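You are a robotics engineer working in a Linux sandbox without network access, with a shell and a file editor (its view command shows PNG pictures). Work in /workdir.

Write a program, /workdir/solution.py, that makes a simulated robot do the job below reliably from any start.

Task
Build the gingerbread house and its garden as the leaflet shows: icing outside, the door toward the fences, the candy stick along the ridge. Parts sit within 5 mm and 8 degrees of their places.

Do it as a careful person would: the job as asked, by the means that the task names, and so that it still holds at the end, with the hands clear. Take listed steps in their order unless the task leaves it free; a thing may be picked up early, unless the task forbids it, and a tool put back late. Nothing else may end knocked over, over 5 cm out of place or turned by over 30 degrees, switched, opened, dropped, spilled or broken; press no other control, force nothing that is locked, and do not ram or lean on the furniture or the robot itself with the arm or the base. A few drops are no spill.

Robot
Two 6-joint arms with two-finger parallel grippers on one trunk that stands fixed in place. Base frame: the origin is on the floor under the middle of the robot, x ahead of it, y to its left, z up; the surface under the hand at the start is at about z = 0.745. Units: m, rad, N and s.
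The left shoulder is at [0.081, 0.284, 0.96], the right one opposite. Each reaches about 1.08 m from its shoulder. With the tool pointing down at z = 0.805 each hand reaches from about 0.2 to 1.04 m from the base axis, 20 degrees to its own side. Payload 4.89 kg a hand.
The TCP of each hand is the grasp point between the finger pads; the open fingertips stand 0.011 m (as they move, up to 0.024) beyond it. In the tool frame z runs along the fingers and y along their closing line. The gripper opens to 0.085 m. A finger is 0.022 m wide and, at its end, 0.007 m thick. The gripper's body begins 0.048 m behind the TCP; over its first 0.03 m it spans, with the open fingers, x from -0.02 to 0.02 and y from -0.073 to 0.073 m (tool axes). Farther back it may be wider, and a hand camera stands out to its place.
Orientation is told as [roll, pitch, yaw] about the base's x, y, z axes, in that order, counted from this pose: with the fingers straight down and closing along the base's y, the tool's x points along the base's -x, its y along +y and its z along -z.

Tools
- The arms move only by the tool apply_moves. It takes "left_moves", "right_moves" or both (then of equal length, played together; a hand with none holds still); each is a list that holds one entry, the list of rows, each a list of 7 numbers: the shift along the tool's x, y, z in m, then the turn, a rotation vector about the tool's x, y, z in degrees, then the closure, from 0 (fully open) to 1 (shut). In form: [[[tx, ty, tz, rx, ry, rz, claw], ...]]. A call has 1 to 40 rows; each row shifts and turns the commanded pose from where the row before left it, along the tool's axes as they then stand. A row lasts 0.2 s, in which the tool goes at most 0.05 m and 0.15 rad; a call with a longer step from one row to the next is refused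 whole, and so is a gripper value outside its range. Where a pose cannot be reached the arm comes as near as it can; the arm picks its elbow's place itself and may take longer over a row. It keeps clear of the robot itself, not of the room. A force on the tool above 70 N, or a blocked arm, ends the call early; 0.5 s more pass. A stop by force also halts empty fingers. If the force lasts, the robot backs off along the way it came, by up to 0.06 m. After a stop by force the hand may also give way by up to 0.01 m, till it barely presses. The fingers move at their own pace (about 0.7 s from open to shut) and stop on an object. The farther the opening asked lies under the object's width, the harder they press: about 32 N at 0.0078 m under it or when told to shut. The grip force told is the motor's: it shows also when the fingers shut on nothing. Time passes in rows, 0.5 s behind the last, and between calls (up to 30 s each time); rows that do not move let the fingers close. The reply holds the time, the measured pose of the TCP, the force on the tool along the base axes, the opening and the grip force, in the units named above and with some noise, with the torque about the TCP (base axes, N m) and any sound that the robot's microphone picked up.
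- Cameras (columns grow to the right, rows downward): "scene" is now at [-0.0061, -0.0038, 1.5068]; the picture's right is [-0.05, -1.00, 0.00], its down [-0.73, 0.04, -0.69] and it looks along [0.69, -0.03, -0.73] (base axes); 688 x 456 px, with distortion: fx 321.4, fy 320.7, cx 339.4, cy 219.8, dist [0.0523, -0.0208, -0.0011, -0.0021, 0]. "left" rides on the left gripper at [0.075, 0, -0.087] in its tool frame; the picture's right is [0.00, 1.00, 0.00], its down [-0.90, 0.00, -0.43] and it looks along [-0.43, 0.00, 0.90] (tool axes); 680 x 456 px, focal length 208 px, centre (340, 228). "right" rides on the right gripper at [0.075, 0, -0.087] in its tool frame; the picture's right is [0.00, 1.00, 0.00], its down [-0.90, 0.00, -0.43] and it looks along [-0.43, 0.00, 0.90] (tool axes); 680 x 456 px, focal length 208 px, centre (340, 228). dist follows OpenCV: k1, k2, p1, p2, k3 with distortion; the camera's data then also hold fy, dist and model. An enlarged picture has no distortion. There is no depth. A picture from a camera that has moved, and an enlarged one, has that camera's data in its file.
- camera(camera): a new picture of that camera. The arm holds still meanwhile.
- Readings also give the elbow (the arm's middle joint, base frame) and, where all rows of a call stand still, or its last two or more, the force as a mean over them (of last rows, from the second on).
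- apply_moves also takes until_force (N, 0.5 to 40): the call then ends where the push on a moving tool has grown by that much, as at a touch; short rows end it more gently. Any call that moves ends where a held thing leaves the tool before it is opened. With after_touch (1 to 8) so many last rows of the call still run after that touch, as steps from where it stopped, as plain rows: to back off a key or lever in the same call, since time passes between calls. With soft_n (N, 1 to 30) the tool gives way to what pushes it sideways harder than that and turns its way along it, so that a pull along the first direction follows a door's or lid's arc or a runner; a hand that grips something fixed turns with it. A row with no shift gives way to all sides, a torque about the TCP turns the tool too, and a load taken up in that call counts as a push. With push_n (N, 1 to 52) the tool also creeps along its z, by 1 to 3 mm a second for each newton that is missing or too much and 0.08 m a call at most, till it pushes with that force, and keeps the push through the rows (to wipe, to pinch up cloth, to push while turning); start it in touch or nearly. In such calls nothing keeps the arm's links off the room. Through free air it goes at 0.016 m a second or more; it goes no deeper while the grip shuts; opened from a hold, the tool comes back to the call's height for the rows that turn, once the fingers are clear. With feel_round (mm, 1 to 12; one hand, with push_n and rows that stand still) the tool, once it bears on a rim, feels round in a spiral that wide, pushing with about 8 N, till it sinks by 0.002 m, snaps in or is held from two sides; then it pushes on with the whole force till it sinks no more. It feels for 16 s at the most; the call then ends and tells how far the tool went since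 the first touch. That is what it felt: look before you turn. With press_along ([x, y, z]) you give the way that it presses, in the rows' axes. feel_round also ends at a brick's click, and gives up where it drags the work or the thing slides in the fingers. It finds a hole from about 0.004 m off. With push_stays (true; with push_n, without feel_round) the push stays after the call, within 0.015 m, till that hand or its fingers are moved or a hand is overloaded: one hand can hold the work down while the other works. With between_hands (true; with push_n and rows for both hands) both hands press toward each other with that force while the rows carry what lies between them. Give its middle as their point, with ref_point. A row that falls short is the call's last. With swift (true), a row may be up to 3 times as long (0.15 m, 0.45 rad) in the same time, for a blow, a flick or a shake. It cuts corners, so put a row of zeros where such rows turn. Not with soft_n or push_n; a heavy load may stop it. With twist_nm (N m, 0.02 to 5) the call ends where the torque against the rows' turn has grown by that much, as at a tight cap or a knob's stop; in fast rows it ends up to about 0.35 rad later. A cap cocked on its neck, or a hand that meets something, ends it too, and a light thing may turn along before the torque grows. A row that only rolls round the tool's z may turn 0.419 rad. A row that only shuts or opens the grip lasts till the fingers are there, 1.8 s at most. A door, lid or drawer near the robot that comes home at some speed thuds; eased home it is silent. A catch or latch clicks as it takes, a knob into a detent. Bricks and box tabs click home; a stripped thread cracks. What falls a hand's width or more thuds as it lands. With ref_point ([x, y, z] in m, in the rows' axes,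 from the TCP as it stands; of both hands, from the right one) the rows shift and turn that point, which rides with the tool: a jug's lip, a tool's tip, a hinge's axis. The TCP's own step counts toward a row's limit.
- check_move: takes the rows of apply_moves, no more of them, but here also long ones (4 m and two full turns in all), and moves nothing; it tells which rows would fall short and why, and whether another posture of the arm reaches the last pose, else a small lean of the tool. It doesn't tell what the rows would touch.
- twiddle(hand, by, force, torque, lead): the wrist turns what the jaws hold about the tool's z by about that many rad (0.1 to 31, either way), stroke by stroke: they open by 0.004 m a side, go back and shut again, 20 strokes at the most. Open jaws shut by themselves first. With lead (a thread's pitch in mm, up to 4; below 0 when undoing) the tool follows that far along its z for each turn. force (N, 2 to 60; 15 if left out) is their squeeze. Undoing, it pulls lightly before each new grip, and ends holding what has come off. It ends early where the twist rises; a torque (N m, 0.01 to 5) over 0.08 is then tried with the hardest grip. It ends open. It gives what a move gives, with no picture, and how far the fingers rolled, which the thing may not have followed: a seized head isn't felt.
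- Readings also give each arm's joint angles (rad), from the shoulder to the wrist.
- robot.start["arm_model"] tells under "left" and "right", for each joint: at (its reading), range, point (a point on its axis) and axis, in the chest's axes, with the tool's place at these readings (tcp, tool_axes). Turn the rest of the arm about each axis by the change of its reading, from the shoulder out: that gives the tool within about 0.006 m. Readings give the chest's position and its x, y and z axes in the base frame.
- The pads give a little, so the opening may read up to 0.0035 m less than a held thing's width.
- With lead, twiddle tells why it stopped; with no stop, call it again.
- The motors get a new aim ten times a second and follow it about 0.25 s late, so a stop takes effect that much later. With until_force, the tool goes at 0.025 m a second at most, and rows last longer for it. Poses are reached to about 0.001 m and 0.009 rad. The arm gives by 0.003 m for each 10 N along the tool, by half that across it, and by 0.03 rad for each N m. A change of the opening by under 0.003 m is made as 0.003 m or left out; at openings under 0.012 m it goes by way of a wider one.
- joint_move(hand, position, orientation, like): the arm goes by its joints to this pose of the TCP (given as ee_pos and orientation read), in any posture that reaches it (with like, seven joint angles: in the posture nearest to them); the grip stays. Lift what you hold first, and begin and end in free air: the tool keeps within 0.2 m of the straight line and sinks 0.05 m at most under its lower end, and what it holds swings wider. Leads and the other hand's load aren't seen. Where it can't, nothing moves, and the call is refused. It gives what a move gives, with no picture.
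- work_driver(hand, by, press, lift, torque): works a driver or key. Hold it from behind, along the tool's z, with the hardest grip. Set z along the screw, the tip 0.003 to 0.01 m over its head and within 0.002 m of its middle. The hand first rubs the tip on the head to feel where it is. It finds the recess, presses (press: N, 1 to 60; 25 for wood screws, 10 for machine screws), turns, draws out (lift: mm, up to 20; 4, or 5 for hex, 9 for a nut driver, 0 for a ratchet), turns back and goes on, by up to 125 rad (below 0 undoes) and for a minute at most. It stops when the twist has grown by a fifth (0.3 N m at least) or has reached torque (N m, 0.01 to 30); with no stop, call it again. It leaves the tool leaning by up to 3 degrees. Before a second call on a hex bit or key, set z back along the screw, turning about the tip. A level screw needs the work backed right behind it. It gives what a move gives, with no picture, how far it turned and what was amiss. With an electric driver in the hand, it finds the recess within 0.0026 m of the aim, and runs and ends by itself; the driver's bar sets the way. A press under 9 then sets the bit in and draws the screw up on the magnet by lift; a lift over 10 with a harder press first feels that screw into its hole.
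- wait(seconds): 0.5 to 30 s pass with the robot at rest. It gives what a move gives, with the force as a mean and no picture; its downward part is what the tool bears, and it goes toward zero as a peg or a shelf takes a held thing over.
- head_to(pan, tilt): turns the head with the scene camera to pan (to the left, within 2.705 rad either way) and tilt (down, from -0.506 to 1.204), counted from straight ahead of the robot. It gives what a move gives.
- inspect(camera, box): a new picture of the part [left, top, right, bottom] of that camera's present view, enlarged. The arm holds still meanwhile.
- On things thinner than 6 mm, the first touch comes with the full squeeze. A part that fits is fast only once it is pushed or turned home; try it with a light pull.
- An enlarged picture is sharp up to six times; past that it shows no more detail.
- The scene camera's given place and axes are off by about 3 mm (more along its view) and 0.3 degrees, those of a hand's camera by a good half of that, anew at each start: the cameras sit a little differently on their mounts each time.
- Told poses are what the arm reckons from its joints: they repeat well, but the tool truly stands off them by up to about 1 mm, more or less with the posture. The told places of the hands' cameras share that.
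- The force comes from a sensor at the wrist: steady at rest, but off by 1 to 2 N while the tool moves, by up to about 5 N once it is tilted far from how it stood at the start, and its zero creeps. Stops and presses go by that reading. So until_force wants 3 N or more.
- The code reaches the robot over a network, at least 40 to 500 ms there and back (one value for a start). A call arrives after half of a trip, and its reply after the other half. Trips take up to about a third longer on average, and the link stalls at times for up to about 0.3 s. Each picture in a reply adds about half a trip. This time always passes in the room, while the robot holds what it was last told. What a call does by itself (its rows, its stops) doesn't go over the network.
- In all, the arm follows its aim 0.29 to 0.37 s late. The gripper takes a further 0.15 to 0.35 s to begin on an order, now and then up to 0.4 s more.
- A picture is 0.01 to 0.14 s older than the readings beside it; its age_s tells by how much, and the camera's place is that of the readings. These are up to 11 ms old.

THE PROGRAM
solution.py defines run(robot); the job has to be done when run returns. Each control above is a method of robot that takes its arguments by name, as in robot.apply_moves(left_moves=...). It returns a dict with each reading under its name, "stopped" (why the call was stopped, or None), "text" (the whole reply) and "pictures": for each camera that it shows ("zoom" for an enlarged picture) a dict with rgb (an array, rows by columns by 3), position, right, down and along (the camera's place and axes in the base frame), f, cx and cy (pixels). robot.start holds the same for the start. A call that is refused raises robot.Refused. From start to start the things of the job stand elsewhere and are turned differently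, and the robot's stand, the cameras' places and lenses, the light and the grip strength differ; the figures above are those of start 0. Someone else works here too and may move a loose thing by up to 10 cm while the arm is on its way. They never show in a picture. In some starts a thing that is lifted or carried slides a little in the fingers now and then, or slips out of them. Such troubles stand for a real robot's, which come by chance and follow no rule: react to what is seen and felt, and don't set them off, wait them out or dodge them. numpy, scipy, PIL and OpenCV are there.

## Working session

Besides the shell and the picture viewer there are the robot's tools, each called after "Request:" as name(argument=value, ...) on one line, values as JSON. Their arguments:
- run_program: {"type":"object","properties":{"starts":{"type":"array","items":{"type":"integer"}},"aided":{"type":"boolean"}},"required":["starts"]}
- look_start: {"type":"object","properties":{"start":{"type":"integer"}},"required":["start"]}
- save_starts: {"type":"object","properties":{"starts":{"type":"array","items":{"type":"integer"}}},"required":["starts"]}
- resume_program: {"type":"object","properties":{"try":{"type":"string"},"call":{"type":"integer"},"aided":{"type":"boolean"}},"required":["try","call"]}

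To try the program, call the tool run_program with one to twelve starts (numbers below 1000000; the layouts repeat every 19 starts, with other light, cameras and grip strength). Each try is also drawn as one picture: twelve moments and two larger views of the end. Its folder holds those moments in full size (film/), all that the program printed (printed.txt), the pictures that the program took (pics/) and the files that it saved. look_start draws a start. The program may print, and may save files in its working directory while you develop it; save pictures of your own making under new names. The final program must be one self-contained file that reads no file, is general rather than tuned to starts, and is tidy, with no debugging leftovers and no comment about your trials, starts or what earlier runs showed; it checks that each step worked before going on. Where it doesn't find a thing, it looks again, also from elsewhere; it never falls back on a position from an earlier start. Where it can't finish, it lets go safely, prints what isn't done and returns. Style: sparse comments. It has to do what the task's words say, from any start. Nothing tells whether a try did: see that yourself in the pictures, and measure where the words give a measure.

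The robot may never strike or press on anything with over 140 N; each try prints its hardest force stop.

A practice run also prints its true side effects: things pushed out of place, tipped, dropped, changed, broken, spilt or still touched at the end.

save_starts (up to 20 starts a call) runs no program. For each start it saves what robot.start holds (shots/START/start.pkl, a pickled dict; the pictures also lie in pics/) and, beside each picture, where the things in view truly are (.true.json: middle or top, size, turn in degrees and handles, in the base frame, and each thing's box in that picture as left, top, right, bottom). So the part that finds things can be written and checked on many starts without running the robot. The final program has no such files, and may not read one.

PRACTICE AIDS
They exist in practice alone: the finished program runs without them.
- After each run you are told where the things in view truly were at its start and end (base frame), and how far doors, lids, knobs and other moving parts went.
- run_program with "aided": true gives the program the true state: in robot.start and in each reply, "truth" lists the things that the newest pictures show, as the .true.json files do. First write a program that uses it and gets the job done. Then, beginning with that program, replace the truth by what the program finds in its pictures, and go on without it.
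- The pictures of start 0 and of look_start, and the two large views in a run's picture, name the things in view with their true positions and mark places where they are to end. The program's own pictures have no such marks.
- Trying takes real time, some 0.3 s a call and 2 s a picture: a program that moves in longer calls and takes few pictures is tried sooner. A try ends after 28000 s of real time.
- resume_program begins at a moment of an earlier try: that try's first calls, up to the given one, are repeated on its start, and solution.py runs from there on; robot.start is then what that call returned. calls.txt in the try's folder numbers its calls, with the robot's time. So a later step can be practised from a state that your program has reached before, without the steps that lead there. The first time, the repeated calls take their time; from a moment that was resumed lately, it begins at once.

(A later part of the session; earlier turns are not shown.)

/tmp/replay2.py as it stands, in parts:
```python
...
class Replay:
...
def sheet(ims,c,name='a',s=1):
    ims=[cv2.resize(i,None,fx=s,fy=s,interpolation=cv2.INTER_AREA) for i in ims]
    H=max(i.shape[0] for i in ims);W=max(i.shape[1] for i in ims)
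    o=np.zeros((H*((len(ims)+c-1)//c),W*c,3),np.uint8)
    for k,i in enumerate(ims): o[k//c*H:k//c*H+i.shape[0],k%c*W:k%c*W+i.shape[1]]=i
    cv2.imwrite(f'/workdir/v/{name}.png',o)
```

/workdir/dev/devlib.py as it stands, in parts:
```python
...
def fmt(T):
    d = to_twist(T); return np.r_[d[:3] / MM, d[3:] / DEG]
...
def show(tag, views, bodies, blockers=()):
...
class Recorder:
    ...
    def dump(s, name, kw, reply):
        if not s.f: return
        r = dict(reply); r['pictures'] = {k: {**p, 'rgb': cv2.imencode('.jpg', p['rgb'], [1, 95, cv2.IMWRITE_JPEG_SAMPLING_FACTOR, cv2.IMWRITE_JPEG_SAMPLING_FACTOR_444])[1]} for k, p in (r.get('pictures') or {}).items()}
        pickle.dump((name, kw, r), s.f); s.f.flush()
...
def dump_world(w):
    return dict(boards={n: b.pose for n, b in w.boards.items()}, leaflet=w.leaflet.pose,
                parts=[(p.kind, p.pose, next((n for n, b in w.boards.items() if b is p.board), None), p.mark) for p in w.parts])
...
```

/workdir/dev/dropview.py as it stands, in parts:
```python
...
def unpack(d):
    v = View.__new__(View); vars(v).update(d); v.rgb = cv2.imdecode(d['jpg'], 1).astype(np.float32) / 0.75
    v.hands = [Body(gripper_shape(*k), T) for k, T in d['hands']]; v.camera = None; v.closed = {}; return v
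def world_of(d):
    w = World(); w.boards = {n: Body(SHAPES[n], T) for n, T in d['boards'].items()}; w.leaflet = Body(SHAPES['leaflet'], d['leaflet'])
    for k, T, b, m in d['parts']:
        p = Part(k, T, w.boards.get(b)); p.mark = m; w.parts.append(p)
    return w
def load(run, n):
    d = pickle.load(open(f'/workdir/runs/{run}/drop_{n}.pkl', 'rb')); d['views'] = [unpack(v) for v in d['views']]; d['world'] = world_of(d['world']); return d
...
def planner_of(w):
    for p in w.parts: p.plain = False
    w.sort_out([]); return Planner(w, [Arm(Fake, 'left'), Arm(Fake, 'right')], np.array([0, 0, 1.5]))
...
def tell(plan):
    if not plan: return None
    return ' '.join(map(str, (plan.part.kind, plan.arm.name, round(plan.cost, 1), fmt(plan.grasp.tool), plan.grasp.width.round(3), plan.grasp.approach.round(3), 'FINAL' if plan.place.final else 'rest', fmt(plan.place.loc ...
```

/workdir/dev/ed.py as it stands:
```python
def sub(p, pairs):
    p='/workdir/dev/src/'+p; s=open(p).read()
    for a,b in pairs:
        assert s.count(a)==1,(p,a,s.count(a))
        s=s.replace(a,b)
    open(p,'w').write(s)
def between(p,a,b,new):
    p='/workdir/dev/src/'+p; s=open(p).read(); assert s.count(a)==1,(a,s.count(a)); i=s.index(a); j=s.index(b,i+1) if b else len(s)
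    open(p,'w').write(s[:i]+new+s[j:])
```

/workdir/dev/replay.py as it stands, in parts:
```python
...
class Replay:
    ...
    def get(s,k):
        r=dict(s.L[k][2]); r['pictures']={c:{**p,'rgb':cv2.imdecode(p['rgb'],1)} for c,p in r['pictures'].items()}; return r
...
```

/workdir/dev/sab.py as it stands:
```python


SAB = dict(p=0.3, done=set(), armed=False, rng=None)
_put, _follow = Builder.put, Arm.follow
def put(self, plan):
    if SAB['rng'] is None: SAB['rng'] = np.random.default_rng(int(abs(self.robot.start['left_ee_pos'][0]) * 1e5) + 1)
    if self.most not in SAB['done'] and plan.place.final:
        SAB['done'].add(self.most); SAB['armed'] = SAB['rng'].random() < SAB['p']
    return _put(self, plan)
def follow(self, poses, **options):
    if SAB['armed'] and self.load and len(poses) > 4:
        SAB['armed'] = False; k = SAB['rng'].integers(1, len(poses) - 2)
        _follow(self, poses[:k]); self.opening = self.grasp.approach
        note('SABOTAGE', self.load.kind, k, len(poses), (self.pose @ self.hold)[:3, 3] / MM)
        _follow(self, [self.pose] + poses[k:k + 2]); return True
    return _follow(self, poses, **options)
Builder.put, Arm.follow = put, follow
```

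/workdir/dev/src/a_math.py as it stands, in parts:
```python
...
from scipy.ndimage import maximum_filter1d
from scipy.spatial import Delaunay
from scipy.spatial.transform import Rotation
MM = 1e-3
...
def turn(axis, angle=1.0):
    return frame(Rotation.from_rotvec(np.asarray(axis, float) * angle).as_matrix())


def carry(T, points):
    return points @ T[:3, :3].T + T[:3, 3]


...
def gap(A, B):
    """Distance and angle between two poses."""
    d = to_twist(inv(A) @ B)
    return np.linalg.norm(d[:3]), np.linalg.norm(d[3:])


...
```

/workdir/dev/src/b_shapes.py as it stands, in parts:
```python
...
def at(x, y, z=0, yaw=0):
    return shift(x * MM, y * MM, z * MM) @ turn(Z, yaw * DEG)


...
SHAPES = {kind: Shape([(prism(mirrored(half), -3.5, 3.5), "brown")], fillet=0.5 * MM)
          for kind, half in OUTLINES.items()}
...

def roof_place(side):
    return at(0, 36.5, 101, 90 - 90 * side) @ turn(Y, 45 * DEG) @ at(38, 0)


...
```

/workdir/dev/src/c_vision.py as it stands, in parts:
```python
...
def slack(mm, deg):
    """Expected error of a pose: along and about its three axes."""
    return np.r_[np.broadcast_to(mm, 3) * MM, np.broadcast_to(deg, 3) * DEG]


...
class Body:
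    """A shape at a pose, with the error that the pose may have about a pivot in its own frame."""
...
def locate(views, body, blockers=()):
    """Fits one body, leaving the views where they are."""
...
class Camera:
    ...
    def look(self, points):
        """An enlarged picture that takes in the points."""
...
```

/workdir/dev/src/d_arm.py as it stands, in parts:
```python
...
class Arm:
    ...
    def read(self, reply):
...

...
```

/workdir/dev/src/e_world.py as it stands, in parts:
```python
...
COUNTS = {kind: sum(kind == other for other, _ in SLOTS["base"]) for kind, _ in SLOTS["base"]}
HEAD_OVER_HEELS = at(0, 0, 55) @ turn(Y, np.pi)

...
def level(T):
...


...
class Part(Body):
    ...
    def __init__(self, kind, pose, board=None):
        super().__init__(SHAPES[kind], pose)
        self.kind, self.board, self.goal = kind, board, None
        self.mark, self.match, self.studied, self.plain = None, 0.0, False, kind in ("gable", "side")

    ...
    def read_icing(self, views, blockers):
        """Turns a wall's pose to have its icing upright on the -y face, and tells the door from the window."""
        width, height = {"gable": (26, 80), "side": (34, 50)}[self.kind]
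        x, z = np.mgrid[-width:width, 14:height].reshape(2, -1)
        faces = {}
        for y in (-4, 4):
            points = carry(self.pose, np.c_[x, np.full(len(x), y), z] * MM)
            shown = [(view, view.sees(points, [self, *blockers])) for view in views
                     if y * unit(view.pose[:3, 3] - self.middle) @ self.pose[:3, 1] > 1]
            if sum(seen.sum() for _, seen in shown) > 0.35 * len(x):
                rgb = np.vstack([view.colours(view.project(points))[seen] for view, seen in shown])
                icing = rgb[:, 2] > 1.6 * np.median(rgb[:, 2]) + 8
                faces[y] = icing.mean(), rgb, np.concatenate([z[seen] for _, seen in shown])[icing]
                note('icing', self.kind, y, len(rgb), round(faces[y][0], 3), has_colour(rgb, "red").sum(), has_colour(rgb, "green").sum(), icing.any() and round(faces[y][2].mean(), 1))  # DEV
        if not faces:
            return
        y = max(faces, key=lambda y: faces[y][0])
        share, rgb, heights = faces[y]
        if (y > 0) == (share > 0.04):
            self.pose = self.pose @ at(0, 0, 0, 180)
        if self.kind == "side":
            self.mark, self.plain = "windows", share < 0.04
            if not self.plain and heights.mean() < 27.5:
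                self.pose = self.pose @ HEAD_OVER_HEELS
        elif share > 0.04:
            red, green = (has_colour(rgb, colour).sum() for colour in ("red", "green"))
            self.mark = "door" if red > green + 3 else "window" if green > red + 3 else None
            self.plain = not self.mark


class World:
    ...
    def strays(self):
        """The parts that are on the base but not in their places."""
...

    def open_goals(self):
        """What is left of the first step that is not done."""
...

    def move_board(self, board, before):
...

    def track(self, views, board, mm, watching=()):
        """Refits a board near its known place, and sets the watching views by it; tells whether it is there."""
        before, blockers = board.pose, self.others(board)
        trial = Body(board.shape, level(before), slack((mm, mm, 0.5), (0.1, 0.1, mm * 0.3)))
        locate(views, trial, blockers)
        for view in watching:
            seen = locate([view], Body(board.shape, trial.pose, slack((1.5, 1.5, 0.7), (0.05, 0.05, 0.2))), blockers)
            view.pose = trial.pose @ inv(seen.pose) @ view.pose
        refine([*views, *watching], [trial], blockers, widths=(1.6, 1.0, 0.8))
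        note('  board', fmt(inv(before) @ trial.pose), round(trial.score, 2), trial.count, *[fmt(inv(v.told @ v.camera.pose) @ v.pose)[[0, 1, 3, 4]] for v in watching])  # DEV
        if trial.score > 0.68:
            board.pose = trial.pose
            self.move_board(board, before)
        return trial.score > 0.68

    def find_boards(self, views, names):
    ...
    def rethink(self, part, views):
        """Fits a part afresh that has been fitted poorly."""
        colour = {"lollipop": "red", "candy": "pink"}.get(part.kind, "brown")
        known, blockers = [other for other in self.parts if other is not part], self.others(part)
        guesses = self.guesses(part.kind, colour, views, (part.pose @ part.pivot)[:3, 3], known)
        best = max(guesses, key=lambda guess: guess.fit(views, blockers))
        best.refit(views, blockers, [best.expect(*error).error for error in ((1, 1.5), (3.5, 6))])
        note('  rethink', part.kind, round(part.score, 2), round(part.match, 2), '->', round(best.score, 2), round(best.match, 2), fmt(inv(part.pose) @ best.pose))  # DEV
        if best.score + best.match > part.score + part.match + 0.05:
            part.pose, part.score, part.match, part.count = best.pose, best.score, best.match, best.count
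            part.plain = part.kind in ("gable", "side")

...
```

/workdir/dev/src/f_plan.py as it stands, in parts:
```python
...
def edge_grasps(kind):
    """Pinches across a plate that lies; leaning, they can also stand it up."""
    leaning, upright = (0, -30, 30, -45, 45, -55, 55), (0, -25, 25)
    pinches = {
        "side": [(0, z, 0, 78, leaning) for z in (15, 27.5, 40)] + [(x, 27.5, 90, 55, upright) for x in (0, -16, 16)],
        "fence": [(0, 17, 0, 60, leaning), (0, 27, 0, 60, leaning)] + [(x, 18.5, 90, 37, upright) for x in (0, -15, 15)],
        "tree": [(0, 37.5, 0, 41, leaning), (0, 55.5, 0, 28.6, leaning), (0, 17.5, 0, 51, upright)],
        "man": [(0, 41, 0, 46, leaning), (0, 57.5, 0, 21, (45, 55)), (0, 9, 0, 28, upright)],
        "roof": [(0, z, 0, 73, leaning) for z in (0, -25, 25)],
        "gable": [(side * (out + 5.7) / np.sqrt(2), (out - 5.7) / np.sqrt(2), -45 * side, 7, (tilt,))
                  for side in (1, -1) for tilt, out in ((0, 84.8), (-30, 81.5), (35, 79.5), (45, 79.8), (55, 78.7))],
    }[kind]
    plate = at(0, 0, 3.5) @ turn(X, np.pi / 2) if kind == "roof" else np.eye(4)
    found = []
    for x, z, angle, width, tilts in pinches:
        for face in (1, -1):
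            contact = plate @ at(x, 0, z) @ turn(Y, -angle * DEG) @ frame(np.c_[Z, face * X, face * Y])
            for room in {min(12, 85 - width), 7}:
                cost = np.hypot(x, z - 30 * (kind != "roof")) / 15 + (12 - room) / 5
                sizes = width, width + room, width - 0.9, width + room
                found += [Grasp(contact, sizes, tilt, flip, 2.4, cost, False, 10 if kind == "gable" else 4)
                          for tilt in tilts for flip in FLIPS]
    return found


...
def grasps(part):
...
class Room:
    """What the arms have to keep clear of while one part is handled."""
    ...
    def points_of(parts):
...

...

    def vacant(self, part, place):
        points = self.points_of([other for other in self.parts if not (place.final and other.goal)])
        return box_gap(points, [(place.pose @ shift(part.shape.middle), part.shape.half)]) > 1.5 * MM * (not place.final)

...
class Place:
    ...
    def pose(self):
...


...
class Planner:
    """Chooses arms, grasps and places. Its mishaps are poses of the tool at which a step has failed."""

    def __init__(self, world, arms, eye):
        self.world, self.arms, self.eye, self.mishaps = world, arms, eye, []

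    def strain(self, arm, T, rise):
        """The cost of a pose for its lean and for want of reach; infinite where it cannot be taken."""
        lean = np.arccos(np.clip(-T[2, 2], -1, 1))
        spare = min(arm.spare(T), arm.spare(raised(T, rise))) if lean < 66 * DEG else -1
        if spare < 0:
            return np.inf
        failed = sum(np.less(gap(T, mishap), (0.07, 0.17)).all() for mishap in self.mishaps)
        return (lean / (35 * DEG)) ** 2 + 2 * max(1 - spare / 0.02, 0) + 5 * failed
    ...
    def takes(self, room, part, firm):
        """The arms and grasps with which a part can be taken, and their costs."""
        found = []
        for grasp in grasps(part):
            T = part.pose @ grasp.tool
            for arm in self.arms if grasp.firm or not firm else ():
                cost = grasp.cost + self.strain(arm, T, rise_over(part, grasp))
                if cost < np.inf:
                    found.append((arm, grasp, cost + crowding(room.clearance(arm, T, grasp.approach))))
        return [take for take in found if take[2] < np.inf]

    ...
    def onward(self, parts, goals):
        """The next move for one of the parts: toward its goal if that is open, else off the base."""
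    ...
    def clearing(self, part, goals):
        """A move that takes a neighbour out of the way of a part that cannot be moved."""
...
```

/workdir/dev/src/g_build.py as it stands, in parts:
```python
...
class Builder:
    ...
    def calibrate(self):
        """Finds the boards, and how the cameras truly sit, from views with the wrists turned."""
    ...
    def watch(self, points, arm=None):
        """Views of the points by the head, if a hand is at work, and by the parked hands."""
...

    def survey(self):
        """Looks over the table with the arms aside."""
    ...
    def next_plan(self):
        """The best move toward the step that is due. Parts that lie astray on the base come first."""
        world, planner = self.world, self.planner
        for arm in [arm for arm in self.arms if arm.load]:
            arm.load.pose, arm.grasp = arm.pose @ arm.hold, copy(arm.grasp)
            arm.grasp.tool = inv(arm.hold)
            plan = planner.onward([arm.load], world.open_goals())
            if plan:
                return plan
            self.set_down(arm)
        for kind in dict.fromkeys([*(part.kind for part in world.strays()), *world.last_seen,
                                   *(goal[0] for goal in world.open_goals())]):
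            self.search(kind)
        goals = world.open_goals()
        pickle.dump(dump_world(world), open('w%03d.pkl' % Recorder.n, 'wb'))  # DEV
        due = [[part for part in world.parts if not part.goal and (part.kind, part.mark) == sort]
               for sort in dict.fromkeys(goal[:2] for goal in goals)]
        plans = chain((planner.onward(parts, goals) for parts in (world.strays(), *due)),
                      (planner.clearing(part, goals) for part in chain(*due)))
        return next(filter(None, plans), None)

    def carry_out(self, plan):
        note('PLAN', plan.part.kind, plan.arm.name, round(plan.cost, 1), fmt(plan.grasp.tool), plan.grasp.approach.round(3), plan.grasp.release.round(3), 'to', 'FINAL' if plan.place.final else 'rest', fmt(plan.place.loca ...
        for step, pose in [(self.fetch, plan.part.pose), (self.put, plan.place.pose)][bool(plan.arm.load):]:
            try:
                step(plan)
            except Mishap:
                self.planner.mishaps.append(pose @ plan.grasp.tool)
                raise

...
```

View /workdir/v/a.png

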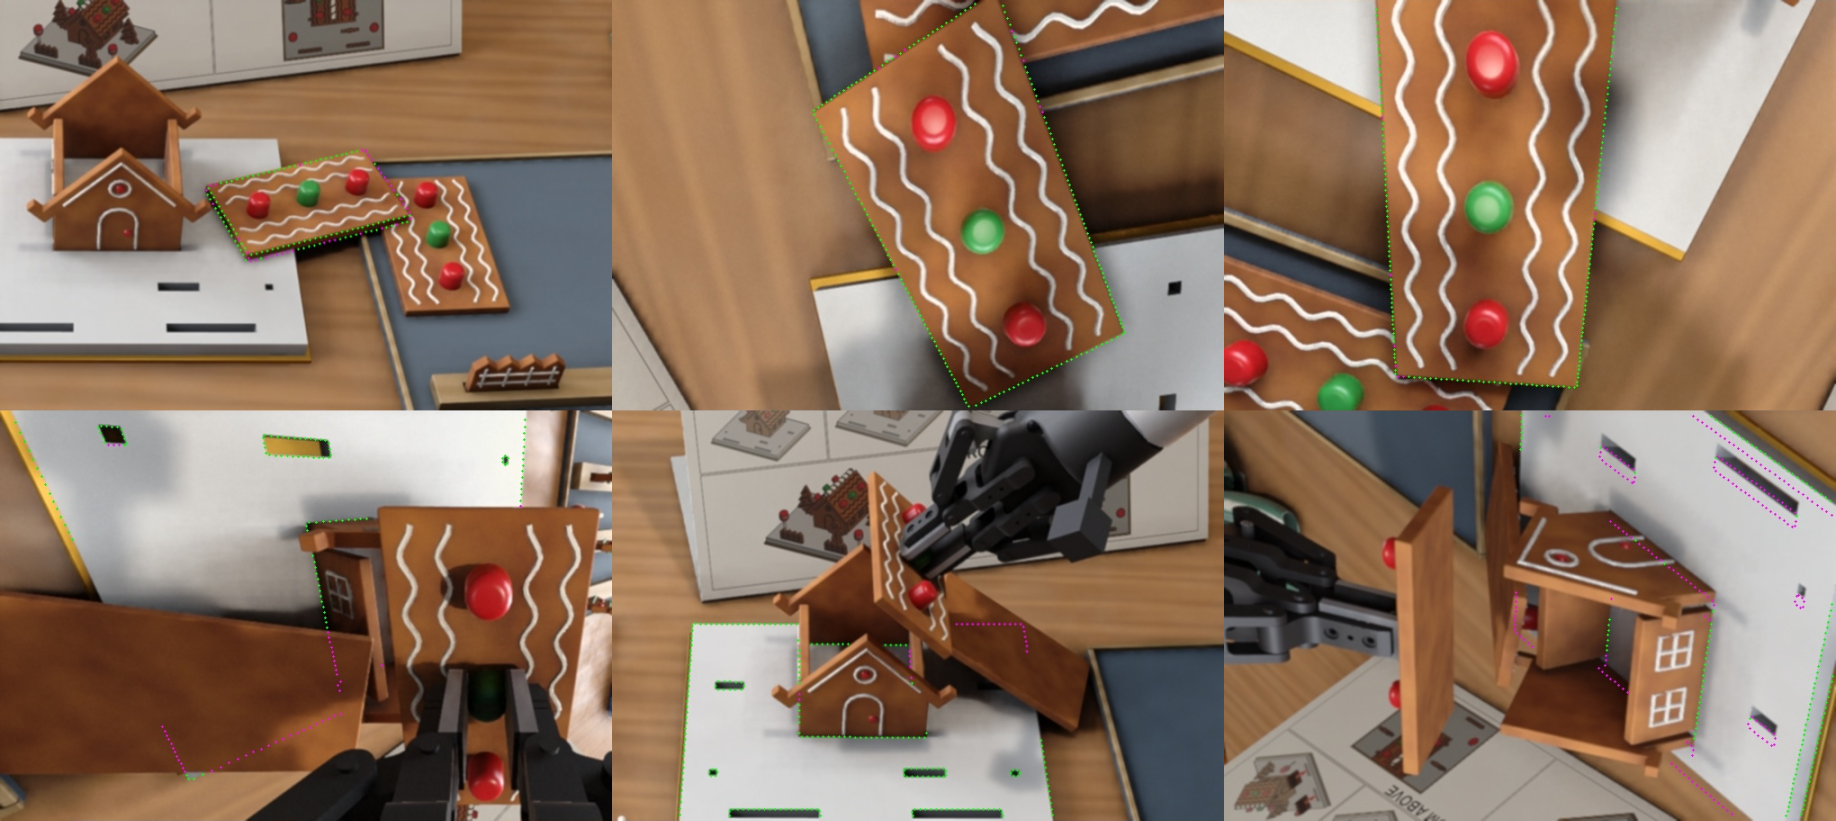

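```bash
cd /workdir; cat > dev/t32.py <<'EOF'
exec(open('/workdir/dev/dropview.py').read())
r = Replay('025_start17'); b = Builder(r); b.calibrate(); b.survey(); w = b.world
d = pickle.load(open('/workdir/runs/025_start17/w225.pkl', 'rb')); w2 = world_of(d); B = w2.boards['base']
for arm in b.arms: arm.read(r.get(238))
r.k = 238; arm = b.arms[1]; views = [b.cameras[arm].look(B.corners)] + b.watch(B.corners, arm)
blockers = w2.parts[:0] + [p for p in w2.parts if p.kind in ('gable', 'side')]
v = views[2]; Recorder.n = 1; show('a', [v], [B], blockers)
for mm in (1.5, 3):
    t = locate([v], Body(B.shape, B.pose, slack((mm, mm, 0.7), (0.05, 0.05, 0.2))), blockers); print(fmt(inv(B.pose) @ t.pose), t.score, t.count)
    Recorder.n += 1; show('a', [v], [t], blockers)
sheet([cv2.imread('s%03d_a.jpg' % k)[:, :680] for k in (1, 2)], 2)
print([l for l in open('log.txt') if l.startswith(('calib [7', '  board'))])
EOF
python3 dev/t32.py; grep "^  board" runs/025_start17/log.txt | cut -c1-140 | sed -n '1,26p'
```

```text
[-2.04  2.21 -0.97 -0.01  0.03  0.05] 0.47989276139410186 373
[-1.39 -3.67 -1.57 -0.05  0.01 -0.03] 0.8596938775510204 392
['calib [725.95 -47.6 751. 0. 0. -89.9 ] 1.0 [-1.33 0.22 5.12 -0.13 0.21 -0.18] [-1.43 1.32 -2.99 0.16 0. 0. ]\n', 'calib [725.36 -48.99 751. 0. 0. -89.99] 1.0 [-1.09 0.26 4.61 -0.15 0.27 -0.12] [-2.49 0.77 2.24 0.02 0.02 0.05]\n', '  board [0.06 0.1 -0.05 -0. 0.05 0.01] 0.82 1780 [-0.17 -1.94 -0. -0.11] [-0.9 0.32 0.1 -0.04]\n', '  board [1.41 -0.62 0.38 -0.04 0.06 -0.07] 0.77 1126\n', '  board [1.55 -1.51 0.06 0.04 -0.05 -0.07] 0.85 525\n']
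  board [0.06 0.1 -0.05 -0. 0.05 0.01] 0.82 1780 [-0.18 -1.96 -0. -0.11] [-0.9 0.33 0.1 -0.04]
  board [1.41 -0.63 0.38 -0.04 0.06 -0.07] 0.77 1126
  board [1.54 -1.52 0.06 0.04 -0.05 -0.07] 0.86 525
  board [-0.79 0.17 -0.09 -0.06 0.09 -0.03] 0.9 1987 [-1.23 0.36 -0. 0.02] [-0.39 -0.33 0.12 -0.11]
  board [0.31 -0.27 0. -0.01 0. -0.01] 0.9 1989 [-1.02 0.56 -0. 0.03] [-0.7 -0.48 0.12 -0.11]
  board [-0.69 0.11 0.01 0.01 0.12 -0.02] 0.99 1730 [-0.69 0.01 0.01 0.01] [-1.11 0.16 0.14 -0. ]
  board [0.17 -0.03 0.21 -0.01 0.01 0.01] 0.98 1678 [-0.47 0.45 0.03 0.01] [-1.21 0.49 0.15 -0. ]
  board [-0.26 0.16 -0.08 0. 0.01 0.01] 0.99 1799 [-0.66 0.17 0.02 0. ] [-1.07 0.47 0.15 0. ]
  board [0.07 0.23 -0.02 0.05 -0.03 0.06] 0.95 1736 [-0.55 0.49 0.01 0.01] [-0.59 0.73 0.15 -0.09]
  board [0.16 -0.07 0.12 -0. 0. 0. ] 0.95 1738 [-0.26 0.5 0.01 0. ] [-0.73 0.69 0.15 -0.08]
  board [-0.24 -0.05 -0.58 0.05 -0.11 -0.01] 0.99 1287 [-0.88 0.51 0.02 -0. ] [-0.59 -0.41 0.09 -0.03]
  board [-0.69 0.63 -0.27 0.06 0.02 0.04] 0.98 1078 [-1.4 -0.06 0.01 -0.01] [-0.27 -0.32 0.09 -0.01]
  board [0.93 -1.02 0.05 -0.07 -0.02 -0.04] 0.97 1180 [-0.54 1.2 0.02 -0.01] [-0.94 -0.44 0.1 -0.04]
  board [-0.35 0.49 0.07 0. -0.01 0. ] 0.97 1280 [-0.53 0.3 0. -0.02] [-0.41 -0.41 0.09 -0.04]
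  board [-0.62 0.11 -0.33 -0.11 0.06 -0.07] 0.9 2384 [-1.34 -0.1 -0.04 0.03] [-0.42 -0.24 0.13 -0.15]
  board [0.37 0.19 -0.23 -0.05 0.02 -0. ] 0.91 2213 [-1.25 -1.08 -0.1 0.04] [-0.76 -0.04 0.14 -0.16]
  board [0.06 0.06 0.64 0. -0.03 -0.05] 0.98 1297 [-1.08 0.43 0.02 0.01] [0.11 -0.57 0.06 -0.06]
  board [-0.23 0.07 0.17 0.01 0. -0.02] 0.97 1217 [-1.77 -0.08 0.02 0.03] [0.41 -0.78 0.05 -0.07]
  board [0.52 -0.55 -0.11 -0.01 0.04 -0.01] 0.98 1310 [-1.33 0.48 0.03 0.04] [-0.53 -1.07 0.04 -0.06]
  board [-0.14 0.15 0.18 0.01 0. 0.03] 0.98 1333 [-1.12 0.29 0.03 0.02] [-0.41 -0.8 0.05 -0.04]
  board [-0.55 0.1 -0.42 0.15 -0.02 -0.02] 0.93 1834 [-2.01 1.12 0.02 0.07] [-1.69 0.01 0.03 -0.11]
  board [0.3 0.01 0.06 -0.05 0.03 -0.01] 0.93 1689 [-1.74 0.8 -0. 0.07] [-2.01 0.09 0.04 -0.1 ]
  board [-0.58 -0.24 -0.97 0.03 0.06 0.09] 0.97 1297 [-0.8 1.44 0.03 -0.03] [-0.87 -0.83 0.11 -0.01]
  board [0.4 -0.74 -0.18 -0.06 -0.04 -0.02] 0.96 1321 [-0.38 1.3 0. -0.03] [-1.22 -1.34 0.1 -0.04]
  board [-0.57 0.94 0.15 0.06 0.02 0.05] 0.97 1083 [-1.01 0.86 0.02 -0.03] [-0.8 -0.5 0.11 -0. ]
  board [0.64 -0.7 -0.15 -0.07 -0.02 -0.05] 0.96 1310 [-0.31 1.1 -0. -0.03] [-1.16 -1.14 0.1 -0.04]
```

View /workdir/v/a.png

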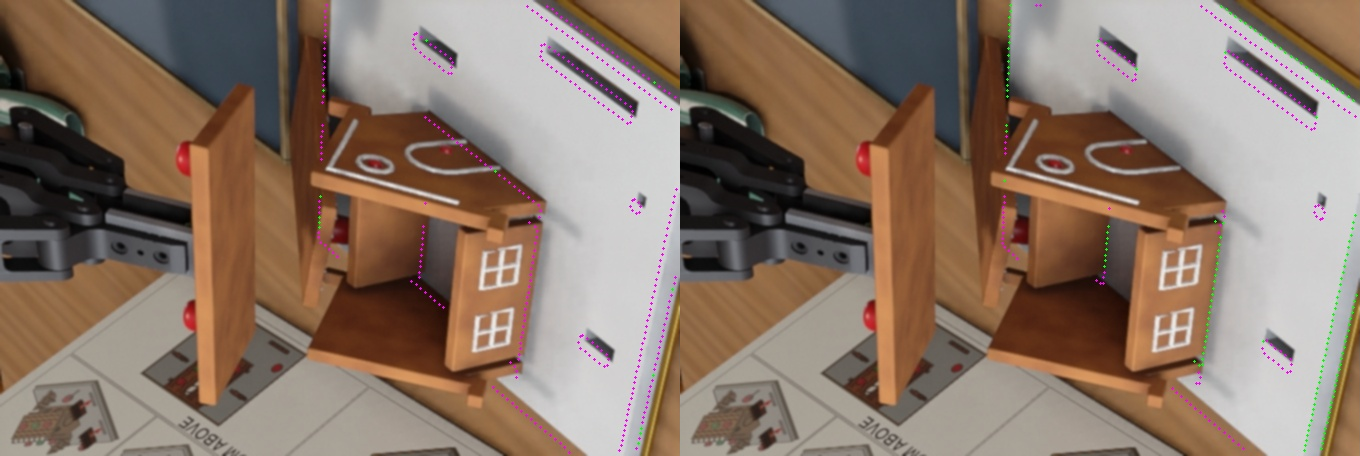

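```bash
cd /workdir; cat > dev/t33.py <<'EOF'
exec(open('/workdir/dev/dropview.py').read())
res = []
for run in sys.argv[1:]:
    d = pickle.load(open(f'/workdir/dev/base_{run}.pkl', 'rb')); w = world_of(d['world']); B = level(w.boards['base'].pose)
    for c in d['cases'][::2]:
        blockers = [Body(SHAPES[k], B @ T) for k, T in c['placed']]
        for k in (1, 2):
            v = unpack(c['views'][k])
            fits = [locate([v], Body(SHAPES['base'], B, slack((mm, mm, 0.7), (0.05, 0.05, 0.2))), blockers) for mm in (1.5, 3)]
            res.append((k, fits[0].score, fits[1].score, gap(fits[0].pose, fits[1].pose)[0] / MM, gap(B, fits[1].pose)[0] / MM, fits[1].count))
a = np.array(res)
for k in (1, 2):
    s = a[a[:, 0] == k]; print(k, len(s), s.mean(0), 'offset pct', np.percentile(s[:, 4], [50, 90, 100])); print(s[(s[:, 3] > 1.5) | (abs(s[:, 1] - s[:, 2]) > 0.05)])
EOF
python3 dev/t33.py 024_start6 022_start1 022_start8 024_start9 021_start3 022_start10
```

```text
1 130 [  1.     0.96   0.96   0.02   0.24 378.98] offset pct [0.21 0.4  0.72]
[]
2 130 [  2.     0.95   0.95   0.13   1.55 351.5 ] offset pct [1.57 2.22 4.29]
[]
```

```bash
cd /workdir; cat > /tmp/e4.py <<'EOF'
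exec(open('/workdir/dev/ed.py').read())
sub('a_math.py', [('from scipy.spatial import Delaunay', 'from scipy.spatial import Delaunay, KDTree')])
sub('b_shapes.py', [('''def roof_place(side):''', '''def plate_of(kind):
    """The frame of a part's biscuit, whose -y face has the icing."""
    return at(0, 0, 3.5) @ turn(X, -np.pi / 2) if kind == "roof" else np.eye(4)


def roof_place(side):''')])
sub('e_world.py', [
('HEAD_OVER_HEELS =', 'ICED = {"gable": (26, 14, 80), "side": (34, 14, 50), "roof": (30, -58, 58)}\nHEAD_OVER_HEELS ='),
('None, 0.0, False, kind in ("gable", "side")', 'None, 0.0, False, kind in ICED'),
('part.plain = part.kind in ("gable", "side")', 'part.plain = part.kind in ICED'),
('''        """Turns a wall's pose to have its icing upright on the -y face, and tells the door from the window."""
        width, height = {"gable": (26, 80), "side": (34, 50)}[self.kind]
        x, z = np.mgrid[-width:width, 14:height].reshape(2, -1)
''', '''        """Turns the pose to have the icing upright on the right face, and tells the door from the window."""
        (width, low, high), plate = ICED[self.kind], plate_of(self.kind)
        x, z = np.mgrid[-width:width, low:high].reshape(2, -1)
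'''),
('points = carry(self.pose, np.c_[x, np.full(len(x), y), z] * MM)', 'points = carry(self.pose @ plate, np.c_[x, np.full(len(x), y), z] * MM)'),
('self.middle) @ self.pose[:3, 1] > 1]', 'self.middle) @ (self.pose @ plate)[:3, 1] > 1]'),
('''            self.pose = self.pose @ at(0, 0, 0, 180)
        if self.kind == "side":
            self.mark, self.plain = "windows", share < 0.04
            if not self.plain and heights.mean() < 27.5:
                self.pose = self.pose @ HEAD_OVER_HEELS
        elif share > 0.04:
''', '''            self.pose = self.pose @ plate @ at(0, 0, 0, 180) @ inv(plate)
        self.plain = share <= 0.04
        if self.kind == "side":
            self.mark = "windows"
            if not self.plain and heights.mean() < 27.5:
                self.pose = self.pose @ HEAD_OVER_HEELS
        elif self.kind == "gable" and not self.plain:
'''),
('''        locate(views, trial, blockers)
        for view in watching:
            seen = locate([view], Body(board.shape, trial.pose, slack((1.5, 1.5, 0.7), (0.05, 0.05, 0.2))), blockers)
''', '''        score = locate(views, trial, blockers).score
        for view in watching:
            seen = locate([view], Body(board.shape, trial.pose, slack((3, 3, 0.7), (0.05, 0.05, 0.2))), blockers)
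'''),
('''        if trial.score > 0.68:
            board.pose = trial.pose
            self.move_board(board, before)
        return trial.score > 0.68
''', '''        there = max(score, trial.score) > 0.66
        if there:
            board.pose = trial.pose
            self.move_board(board, before)
        return there
'''),
])
sub('f_plan.py', [
('''    plate = at(0, 0, 3.5) @ turn(X, np.pi / 2) if kind == "roof" else np.eye(4)
''', ''), ('contact = plate @ at(x, 0, z)', 'contact = plate_of(kind) @ at(x, 0, z)'),
('''    def vacant(self''', '''    def covers(self, part):
        """Whether something lies on the part."""
        own = KDTree(self.points_of([part]))
        return any((own.query(self.points - height * Z, distance_upper_bound=1.2 * MM)[0] < 1).sum() > 12
                   for height in (0.006, 0.012, 0.02))

    def vacant(self'''),
('''    """Chooses arms, grasps and places. Its mishaps are poses of the tool at which a step has failed."""
''', '''    """Chooses arms, grasps and places.

    Its mishaps are poses of the tool at which a step has failed. Only when bold does it draw a part from under another.
    """
'''),
('self.world, self.arms, self.eye, self.mishaps = world, arms, eye, []', 'self.world, self.arms, self.eye, self.mishaps, self.bold = world, arms, eye, [], False'),
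('        for grasp in grasps(part):\n', '        for grasp in grasps(part) if self.bold or not room.covers(part) else ():\n'),
('''            if plan:
                return plan
        return None
''', '''            if plan:
                return plan
        return None

    def choose(self):
        """The best move toward the step that is due. Parts that lie astray on the base come first."""
        world, goals = self.world, self.world.open_goals()
        due = [[part for part in world.parts if not part.goal and (part.kind, part.mark) == sort]
               for sort in dict.fromkeys(goal[:2] for goal in goals)]
        for self.bold in (False, True):
            plans = chain((self.onward(parts, goals) for parts in (world.strays(), *due)),
                          (self.clearing(part, goals) for part in chain(*due)))
            for plan in filter(None, plans):
                return plan
        return None
'''),
])
between('g_build.py', '''        goals = world.open_goals()
        pickle''', '    def carry_out', '''        pickle.dump(dump_world(world), open('w%03d.pkl' % Recorder.n, 'wb'))  # DEV
        return planner.choose()

''')
sub('g_build.py', [('''        """The best move toward the step that is due. Parts that lie astray on the base come first."""
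        world, planner = self.world, self.planner''', '''        world, planner = self.world, self.planner''')])
EOF
python3 /tmp/e4.py; sh dev/mk.sh dev/sab.py; cat > dev/t34.py <<'EOF'
exec(open('/workdir/dev/dropview.py').read())
for f in sorted(glob.glob('/workdir/runs/025_start1[37]/w*.pkl')):
    w = world_of(pickle.load(open(f, 'rb'))); print(f[-20:], [(p.kind) for p in w.parts if Room(w, p).covers(p)])
w = world_of(pickle.load(open('/workdir/runs/025_start17/w225.pkl', 'rb')))
p = w.parts[-1]; P = plate_of('roof'); p.pose = p.pose @ P @ at(0, 0, 0, 180) @ inv(P)
t = time.time(); print(tell(planner_of(w).choose()), time.time() - t)
EOF
python3 dev/t34.py
```

```text
025_start13/w028.pkl []
025_start13/w060.pkl []
025_start17/w028.pkl []
025_start17/w060.pkl []
025_start17/w095.pkl []
025_start17/w132.pkl []
025_start17/w197.pkl []
025_start17/w225.pkl ['roof']
roof right 1.7 [   0.      0.     32.97  127.28 -127.28   -0.  ] 0.015 0.028 FINAL [26.87 36.5  74.13  0.   45.    0.  ] [1, 45] 0.4355647563934326
```

Request:
run_program(starts=[13,14,16,17])

```text
start 13: the program ran to its end; ended at 286 s after 134 calls; force stops 0; side effects: none; picture: runs/026_start13/film.png
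truly, at the start (base frame, m): slotted house base middle [0.716, -0.121, 0.753], turned -3.0 degrees; door gable middle [0.676, 0.258, 0.802], turned -84.0 degrees; window gable middle [0.74, 0.264, 0.802], turned -84.0 degrees; gingerbread side middle [0.611, 0.251, 0.778], turned -84.0 degrees; gingerbread side middle [0.546, 0.245, 0.778], turned -84.0 degrees; gingerbread tree middle [0.754, 0.13, 0.79], turned -84.0 degrees; gingerbread tree middle [0.689, 0.123, 0.79], turned -84.0 degrees; red lollipop middle [0.663, 0.089, 0.762], turned -141.0 degrees; red lollipop middle [0.538, 0.019, 0.756], turned 170.0 degrees; gingerbread man middle [0.624, 0.117, 0.784], turned -84.0 degrees; gingerbread fence middle [0.54, -0.346, 0.769], turned -85.0 degrees; gingerbread fence middle [0.549, -0.451, 0.769], turned -85.0 degrees; gingerbread roof middle [0.673, -0.317, 0.761], turned -85.0 degrees; gingerbread roof middle [0.682, -0.421, 0.761], turned -85.0 degrees; candy stick middle [0.688, -0.497, 0.765], turned -85.0 degrees; roof board middle [0.634, -0.398, 0.755], turned -85.0 degrees
truly, at the end (base frame, m): slotted house base middle [0.716, -0.121, 0.753], turned -3.0 degrees; door gable middle [0.715, -0.133, 0.8], turned -3.0 degrees; window gable middle [0.685, 0.2, 0.764], turned -64.0 degrees; gingerbread side middle [0.611, 0.251, 0.778], turned -84.0 degrees; gingerbread side middle [0.546, 0.245, 0.778], turned -84.0 degrees; gingerbread tree middle [0.759, 0.13, 0.79], turned -84.0 degrees; gingerbread tree middle [0.684, 0.123, 0.79], turned -84.0 degrees; red lollipop middle [0.663, 0.089, 0.762], turned -141.0 degrees; red lollipop middle [0.538, 0.019, 0.756], turned 170.0 degrees; gingerbread man middle [0.624, 0.117, 0.784], turned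 -84.0 degrees; gingerbread fence middle [0.54, -0.346, 0.769], turned -85.0 degrees; gingerbread fence middle [0.549, -0.451, 0.769], turned -85.0 degrees; gingerbread roof middle [0.673, -0.317, 0.761], turned -85.0 degrees; gingerbread roof middle [0.682, -0.421, 0.761], turned -85.0 degrees; candy stick middle [0.688, -0.497, 0.765], turned -85.0 degrees; roof board middle [0.634, -0.398, 0.755], turned -85.0 degrees
Looking again: a gable slipped out of the fingers.
Looking again: no part was found that can be moved on.
Looking again: no part was found that can be moved on.
Looking again: no part was found that can be moved on.
Not done: gable, side, side, roof, roof, candy, tree, tree, man, lollipop, lollipop, fence, fence

start 14: the program ran to its end; ended at 1051 s after 442 calls; force stops 0; side effects: gb back broken; picture: runs/026_start14/film.png
truly, at the start (base frame, m): slotted house base middle [0.757, -0.158, 0.753], turned -90.0 degrees; door gable middle [0.685, 0.195, 0.802], turned -90.0 degrees; window gable middle [0.75, 0.195, 0.802], turned -90.0 degrees; gingerbread side middle [0.62, 0.195, 0.778], turned -90.0 degrees; gingerbread side middle [0.555, 0.195, 0.778], turned -90.0 degrees; gingerbread tree middle [0.75, 0.06, 0.79], turned -90.0 degrees; gingerbread tree middle [0.685, 0.06, 0.79], turned -90.0 degrees; red lollipop middle [0.536, 0.109, 0.764], turned -44.0 degrees; red lollipop middle [0.515, -0.019, 0.756], turned 117.0 degrees; gingerbread man middle [0.62, 0.06, 0.784], turned -90.0 degrees; gingerbread fence middle [0.583, -0.38, 0.769], turned -96.0 degrees; gingerbread fence middle [0.572, -0.485, 0.769], turned -96.0 degrees; gingerbread roof middle [0.719, -0.377, 0.761], turned -96.0 degrees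; gingerbread roof middle [0.708, -0.482, 0.761], turned -96.0 degrees; candy stick middle [0.7, -0.557, 0.765], turned -96.0 degrees; gable board middle [0.65, 0.145, 0.753], turned -90.0 degrees
truly, at the end (base frame, m): slotted house base middle [0.757, -0.158, 0.753], turned -90.0 degrees; door gable middle [0.745, -0.158, 0.8], turned -90.0 degrees; window gable middle [0.685, 0.195, 0.803], turned -90.0 degrees; gingerbread side middle [0.62, 0.195, 0.778], turned -90.0 degrees; gingerbread side middle [0.555, 0.195, 0.778], turned -90.0 degrees; gingerbread tree middle [0.745, 0.051, 0.791], turned -88.0 degrees; gingerbread tree middle [0.685, 0.06, 0.79], turned -90.0 degrees; red lollipop middle [0.536, 0.109, 0.764], turned -44.0 degrees; red lollipop middle [0.515, -0.019, 0.756], turned 117.0 degrees; gingerbread man middle [0.62, 0.06, 0.784], turned -90.0 degrees; gingerbread fence middle [0.583, -0.38, 0.769], turned -96.0 degrees; gingerbread fence middle [0.572, -0.485, 0.769], turned -96.0 degrees; gingerbread roof middle [0.719, -0.377, 0.761], turned -96.0 degrees; gingerbread roof middle [0.708, -0.482, 0.761], turned -96.0 degrees; candy stick middle [0.7, -0.557, 0.765], turned -96.0 degrees; roof board middle [0.666, -0.45, 0.755], turned -96.0 degrees
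Looking again: a gable slipped out of the fingers.
Looking again: a gable did not stay where it was put.
Looking again: a gable is not where it was.
Looking again: there is no free way for the arm.
Looking again: no part was found that can be moved on.
Looking again: a gable is not where it was.
Looking again: a gable is not where it was.
Looking again: a gable is not where it was.
Not done: gable, side, side, roof, roof, candy, tree, tree, man, lollipop, lollipop, fence, fence

start 16: the program ran to its end; ended at 1826 s after 913 calls; force stops 0; side effects: none; picture: runs/026_start16/film.png
truly, at the start (base frame, m): slotted house base middle [0.694, -0.019, 0.753], turned -90.0 degrees; door gable middle [0.757, 0.375, 0.802], turned -91.0 degrees; window gable middle [0.822, 0.373, 0.802], turned -91.0 degrees; gingerbread side middle [0.692, 0.376, 0.778], turned -91.0 degrees; gingerbread side middle [0.627, 0.378, 0.778], turned -91.0 degrees; gingerbread tree middle [0.819, 0.238, 0.79], turned -91.0 degrees; gingerbread tree middle [0.754, 0.24, 0.79], turned -91.0 degrees; red lollipop middle [0.749, 0.155, 0.756], turned 78.0 degrees; red lollipop middle [0.607, 0.211, 0.762], turned -156.0 degrees; gingerbread man middle [0.689, 0.241, 0.784], turned -91.0 degrees; gingerbread fence middle [0.624, -0.237, 0.769], turned -91.0 degrees; gingerbread fence middle [0.622, -0.342, 0.769], turned -91.0 degrees; gingerbread roof middle [0.759, -0.221, 0.761], turned -91.0 degrees; gingerbread roof middle [0.758, -0.326, 0.761], turned -91.0 degrees; candy stick middle [0.756, -0.402, 0.765], turned -91.0 degrees; roof board middle [0.713, -0.298, 0.755], turned -91.0 degrees
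truly, at the end (base frame, m): slotted house base middle [0.694, -0.019, 0.753], turned -90.0 degrees; door gable middle [0.681, -0.019, 0.8], turned -90.0 degrees; window gable middle [0.776, -0.018, 0.8], turned 90.0 degrees; gingerbread side middle [0.728, -0.06, 0.776], turned 0.0 degrees; gingerbread side middle [0.729, 0.023, 0.776], turned 0.0 degrees; gingerbread tree middle [0.729, -0.114, 0.788], turned -89.0 degrees; gingerbread tree middle [0.755, 0.25, 0.791], turned -91.0 degrees; red lollipop middle [0.751, 0.184, 0.756], turned -96.0 degrees; red lollipop middle [0.607, 0.212, 0.762], turned -156.0 degrees; gingerbread man middle [0.69, 0.241, 0.784], turned -91.0 degrees; gingerbread fence middle [0.624, -0.236, 0.769], turned -91.0 degrees; gingerbread fence middle [0.622, -0.341, 0.769], turned -91.0 degrees; gingerbread roof middle [0.731, -0.053, 0.833], turned -90.0 degrees; gingerbread roof middle [0.73, 0.016, 0.833], turned 90.0 degrees; candy stick middle [0.731, -0.045, 0.844], turned 90.0 degrees; gable board middle [0.722, 0.325, 0.753], turned -91.0 degrees
Looking again: a gable slipped out of the fingers.
Looking again: a side slipped out of the fingers.
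Looking again: there is no free way for the arm.
Looking again: a candy slipped out of the fingers.
Looking again: no part was found that can be moved on.
Looking again: a tree is not where it was.
Looking again: a tree is not where it was.
Looking again: no part was found that can be moved on.
Looking again: no part was found that can be moved on.
Looking again: no part was found that can be moved on.
Not done: tree, man, lollipop, lollipop, fence, fence

start 17: the program ran to its end; ended at 1118 s after 669 calls; force stops 0; side effects: none; picture: runs/026_start17/film.png
truly, at the start (base frame, m): slotted house base middle [0.725, -0.05, 0.753], turned -90.0 degrees; door gable middle [0.755, 0.33, 0.802], turned -92.0 degrees; window gable middle [0.82, 0.328, 0.802], turned -92.0 degrees; gingerbread side middle [0.69, 0.332, 0.778], turned -92.0 degrees; gingerbread side middle [0.625, 0.334, 0.778], turned -92.0 degrees; gingerbread tree middle [0.815, 0.193, 0.79], turned -92.0 degrees; gingerbread tree middle [0.75, 0.195, 0.79], turned -92.0 degrees; red lollipop middle [0.721, 0.184, 0.762], turned -2.0 degrees; red lollipop middle [0.608, 0.114, 0.756], turned -89.0 degrees; gingerbread man middle [0.685, 0.197, 0.784], turned -92.0 degrees; gingerbread fence middle [0.589, -0.306, 0.769], turned -87.0 degrees; gingerbread fence middle [0.595, -0.411, 0.769], turned -87.0 degrees; gingerbread roof middle [0.723, -0.28, 0.761], turned -87.0 degrees; gingerbread roof middle [0.729, -0.385, 0.761], turned -87.0 degrees; candy stick middle [0.733, -0.461, 0.765], turned -87.0 degrees; roof board middle [0.683, -0.361, 0.755], turned -87.0 degrees
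truly, at the end (base frame, m): slotted house base middle [0.725, -0.05, 0.753], turned -90.0 degrees; door gable middle [0.712, -0.05, 0.8], turned -90.0 degrees; window gable middle [0.807, -0.05, 0.8], turned 90.0 degrees; gingerbread side middle [0.76, -0.092, 0.776], turned 0.0 degrees; gingerbread side middle [0.76, -0.009, 0.776], turned -180.0 degrees; gingerbread tree middle [0.76, -0.146, 0.788], turned -90.0 degrees; gingerbread tree middle [0.76, 0.046, 0.788], turned -90.0 degrees; red lollipop middle [0.675, 0.055, 0.778], turned 103.0 degrees; red lollipop middle [0.675, -0.155, 0.778], turned -143.0 degrees; gingerbread man middle [0.675, -0.092, 0.782], turned 90.0 degrees; gingerbread fence middle [0.638, 0.012, 0.767], turned -90.0 degrees; gingerbread fence middle [0.638, -0.112, 0.767], turned -90.0 degrees; gingerbread roof middle [0.762, -0.016, 0.833], turned -90.0 degrees; gingerbread roof middle [0.761, -0.085, 0.833], turned 90.0 degrees; candy stick middle [0.759, -0.05, 0.858], turned 90.0 degrees; roof board middle [0.683, -0.361, 0.755], turned -87.0 degrees
Looking again: a roof slipped out of the fingers.
Looking again: there is no free way for the arm.
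Looking again: a candy slipped out of the fingers.
```

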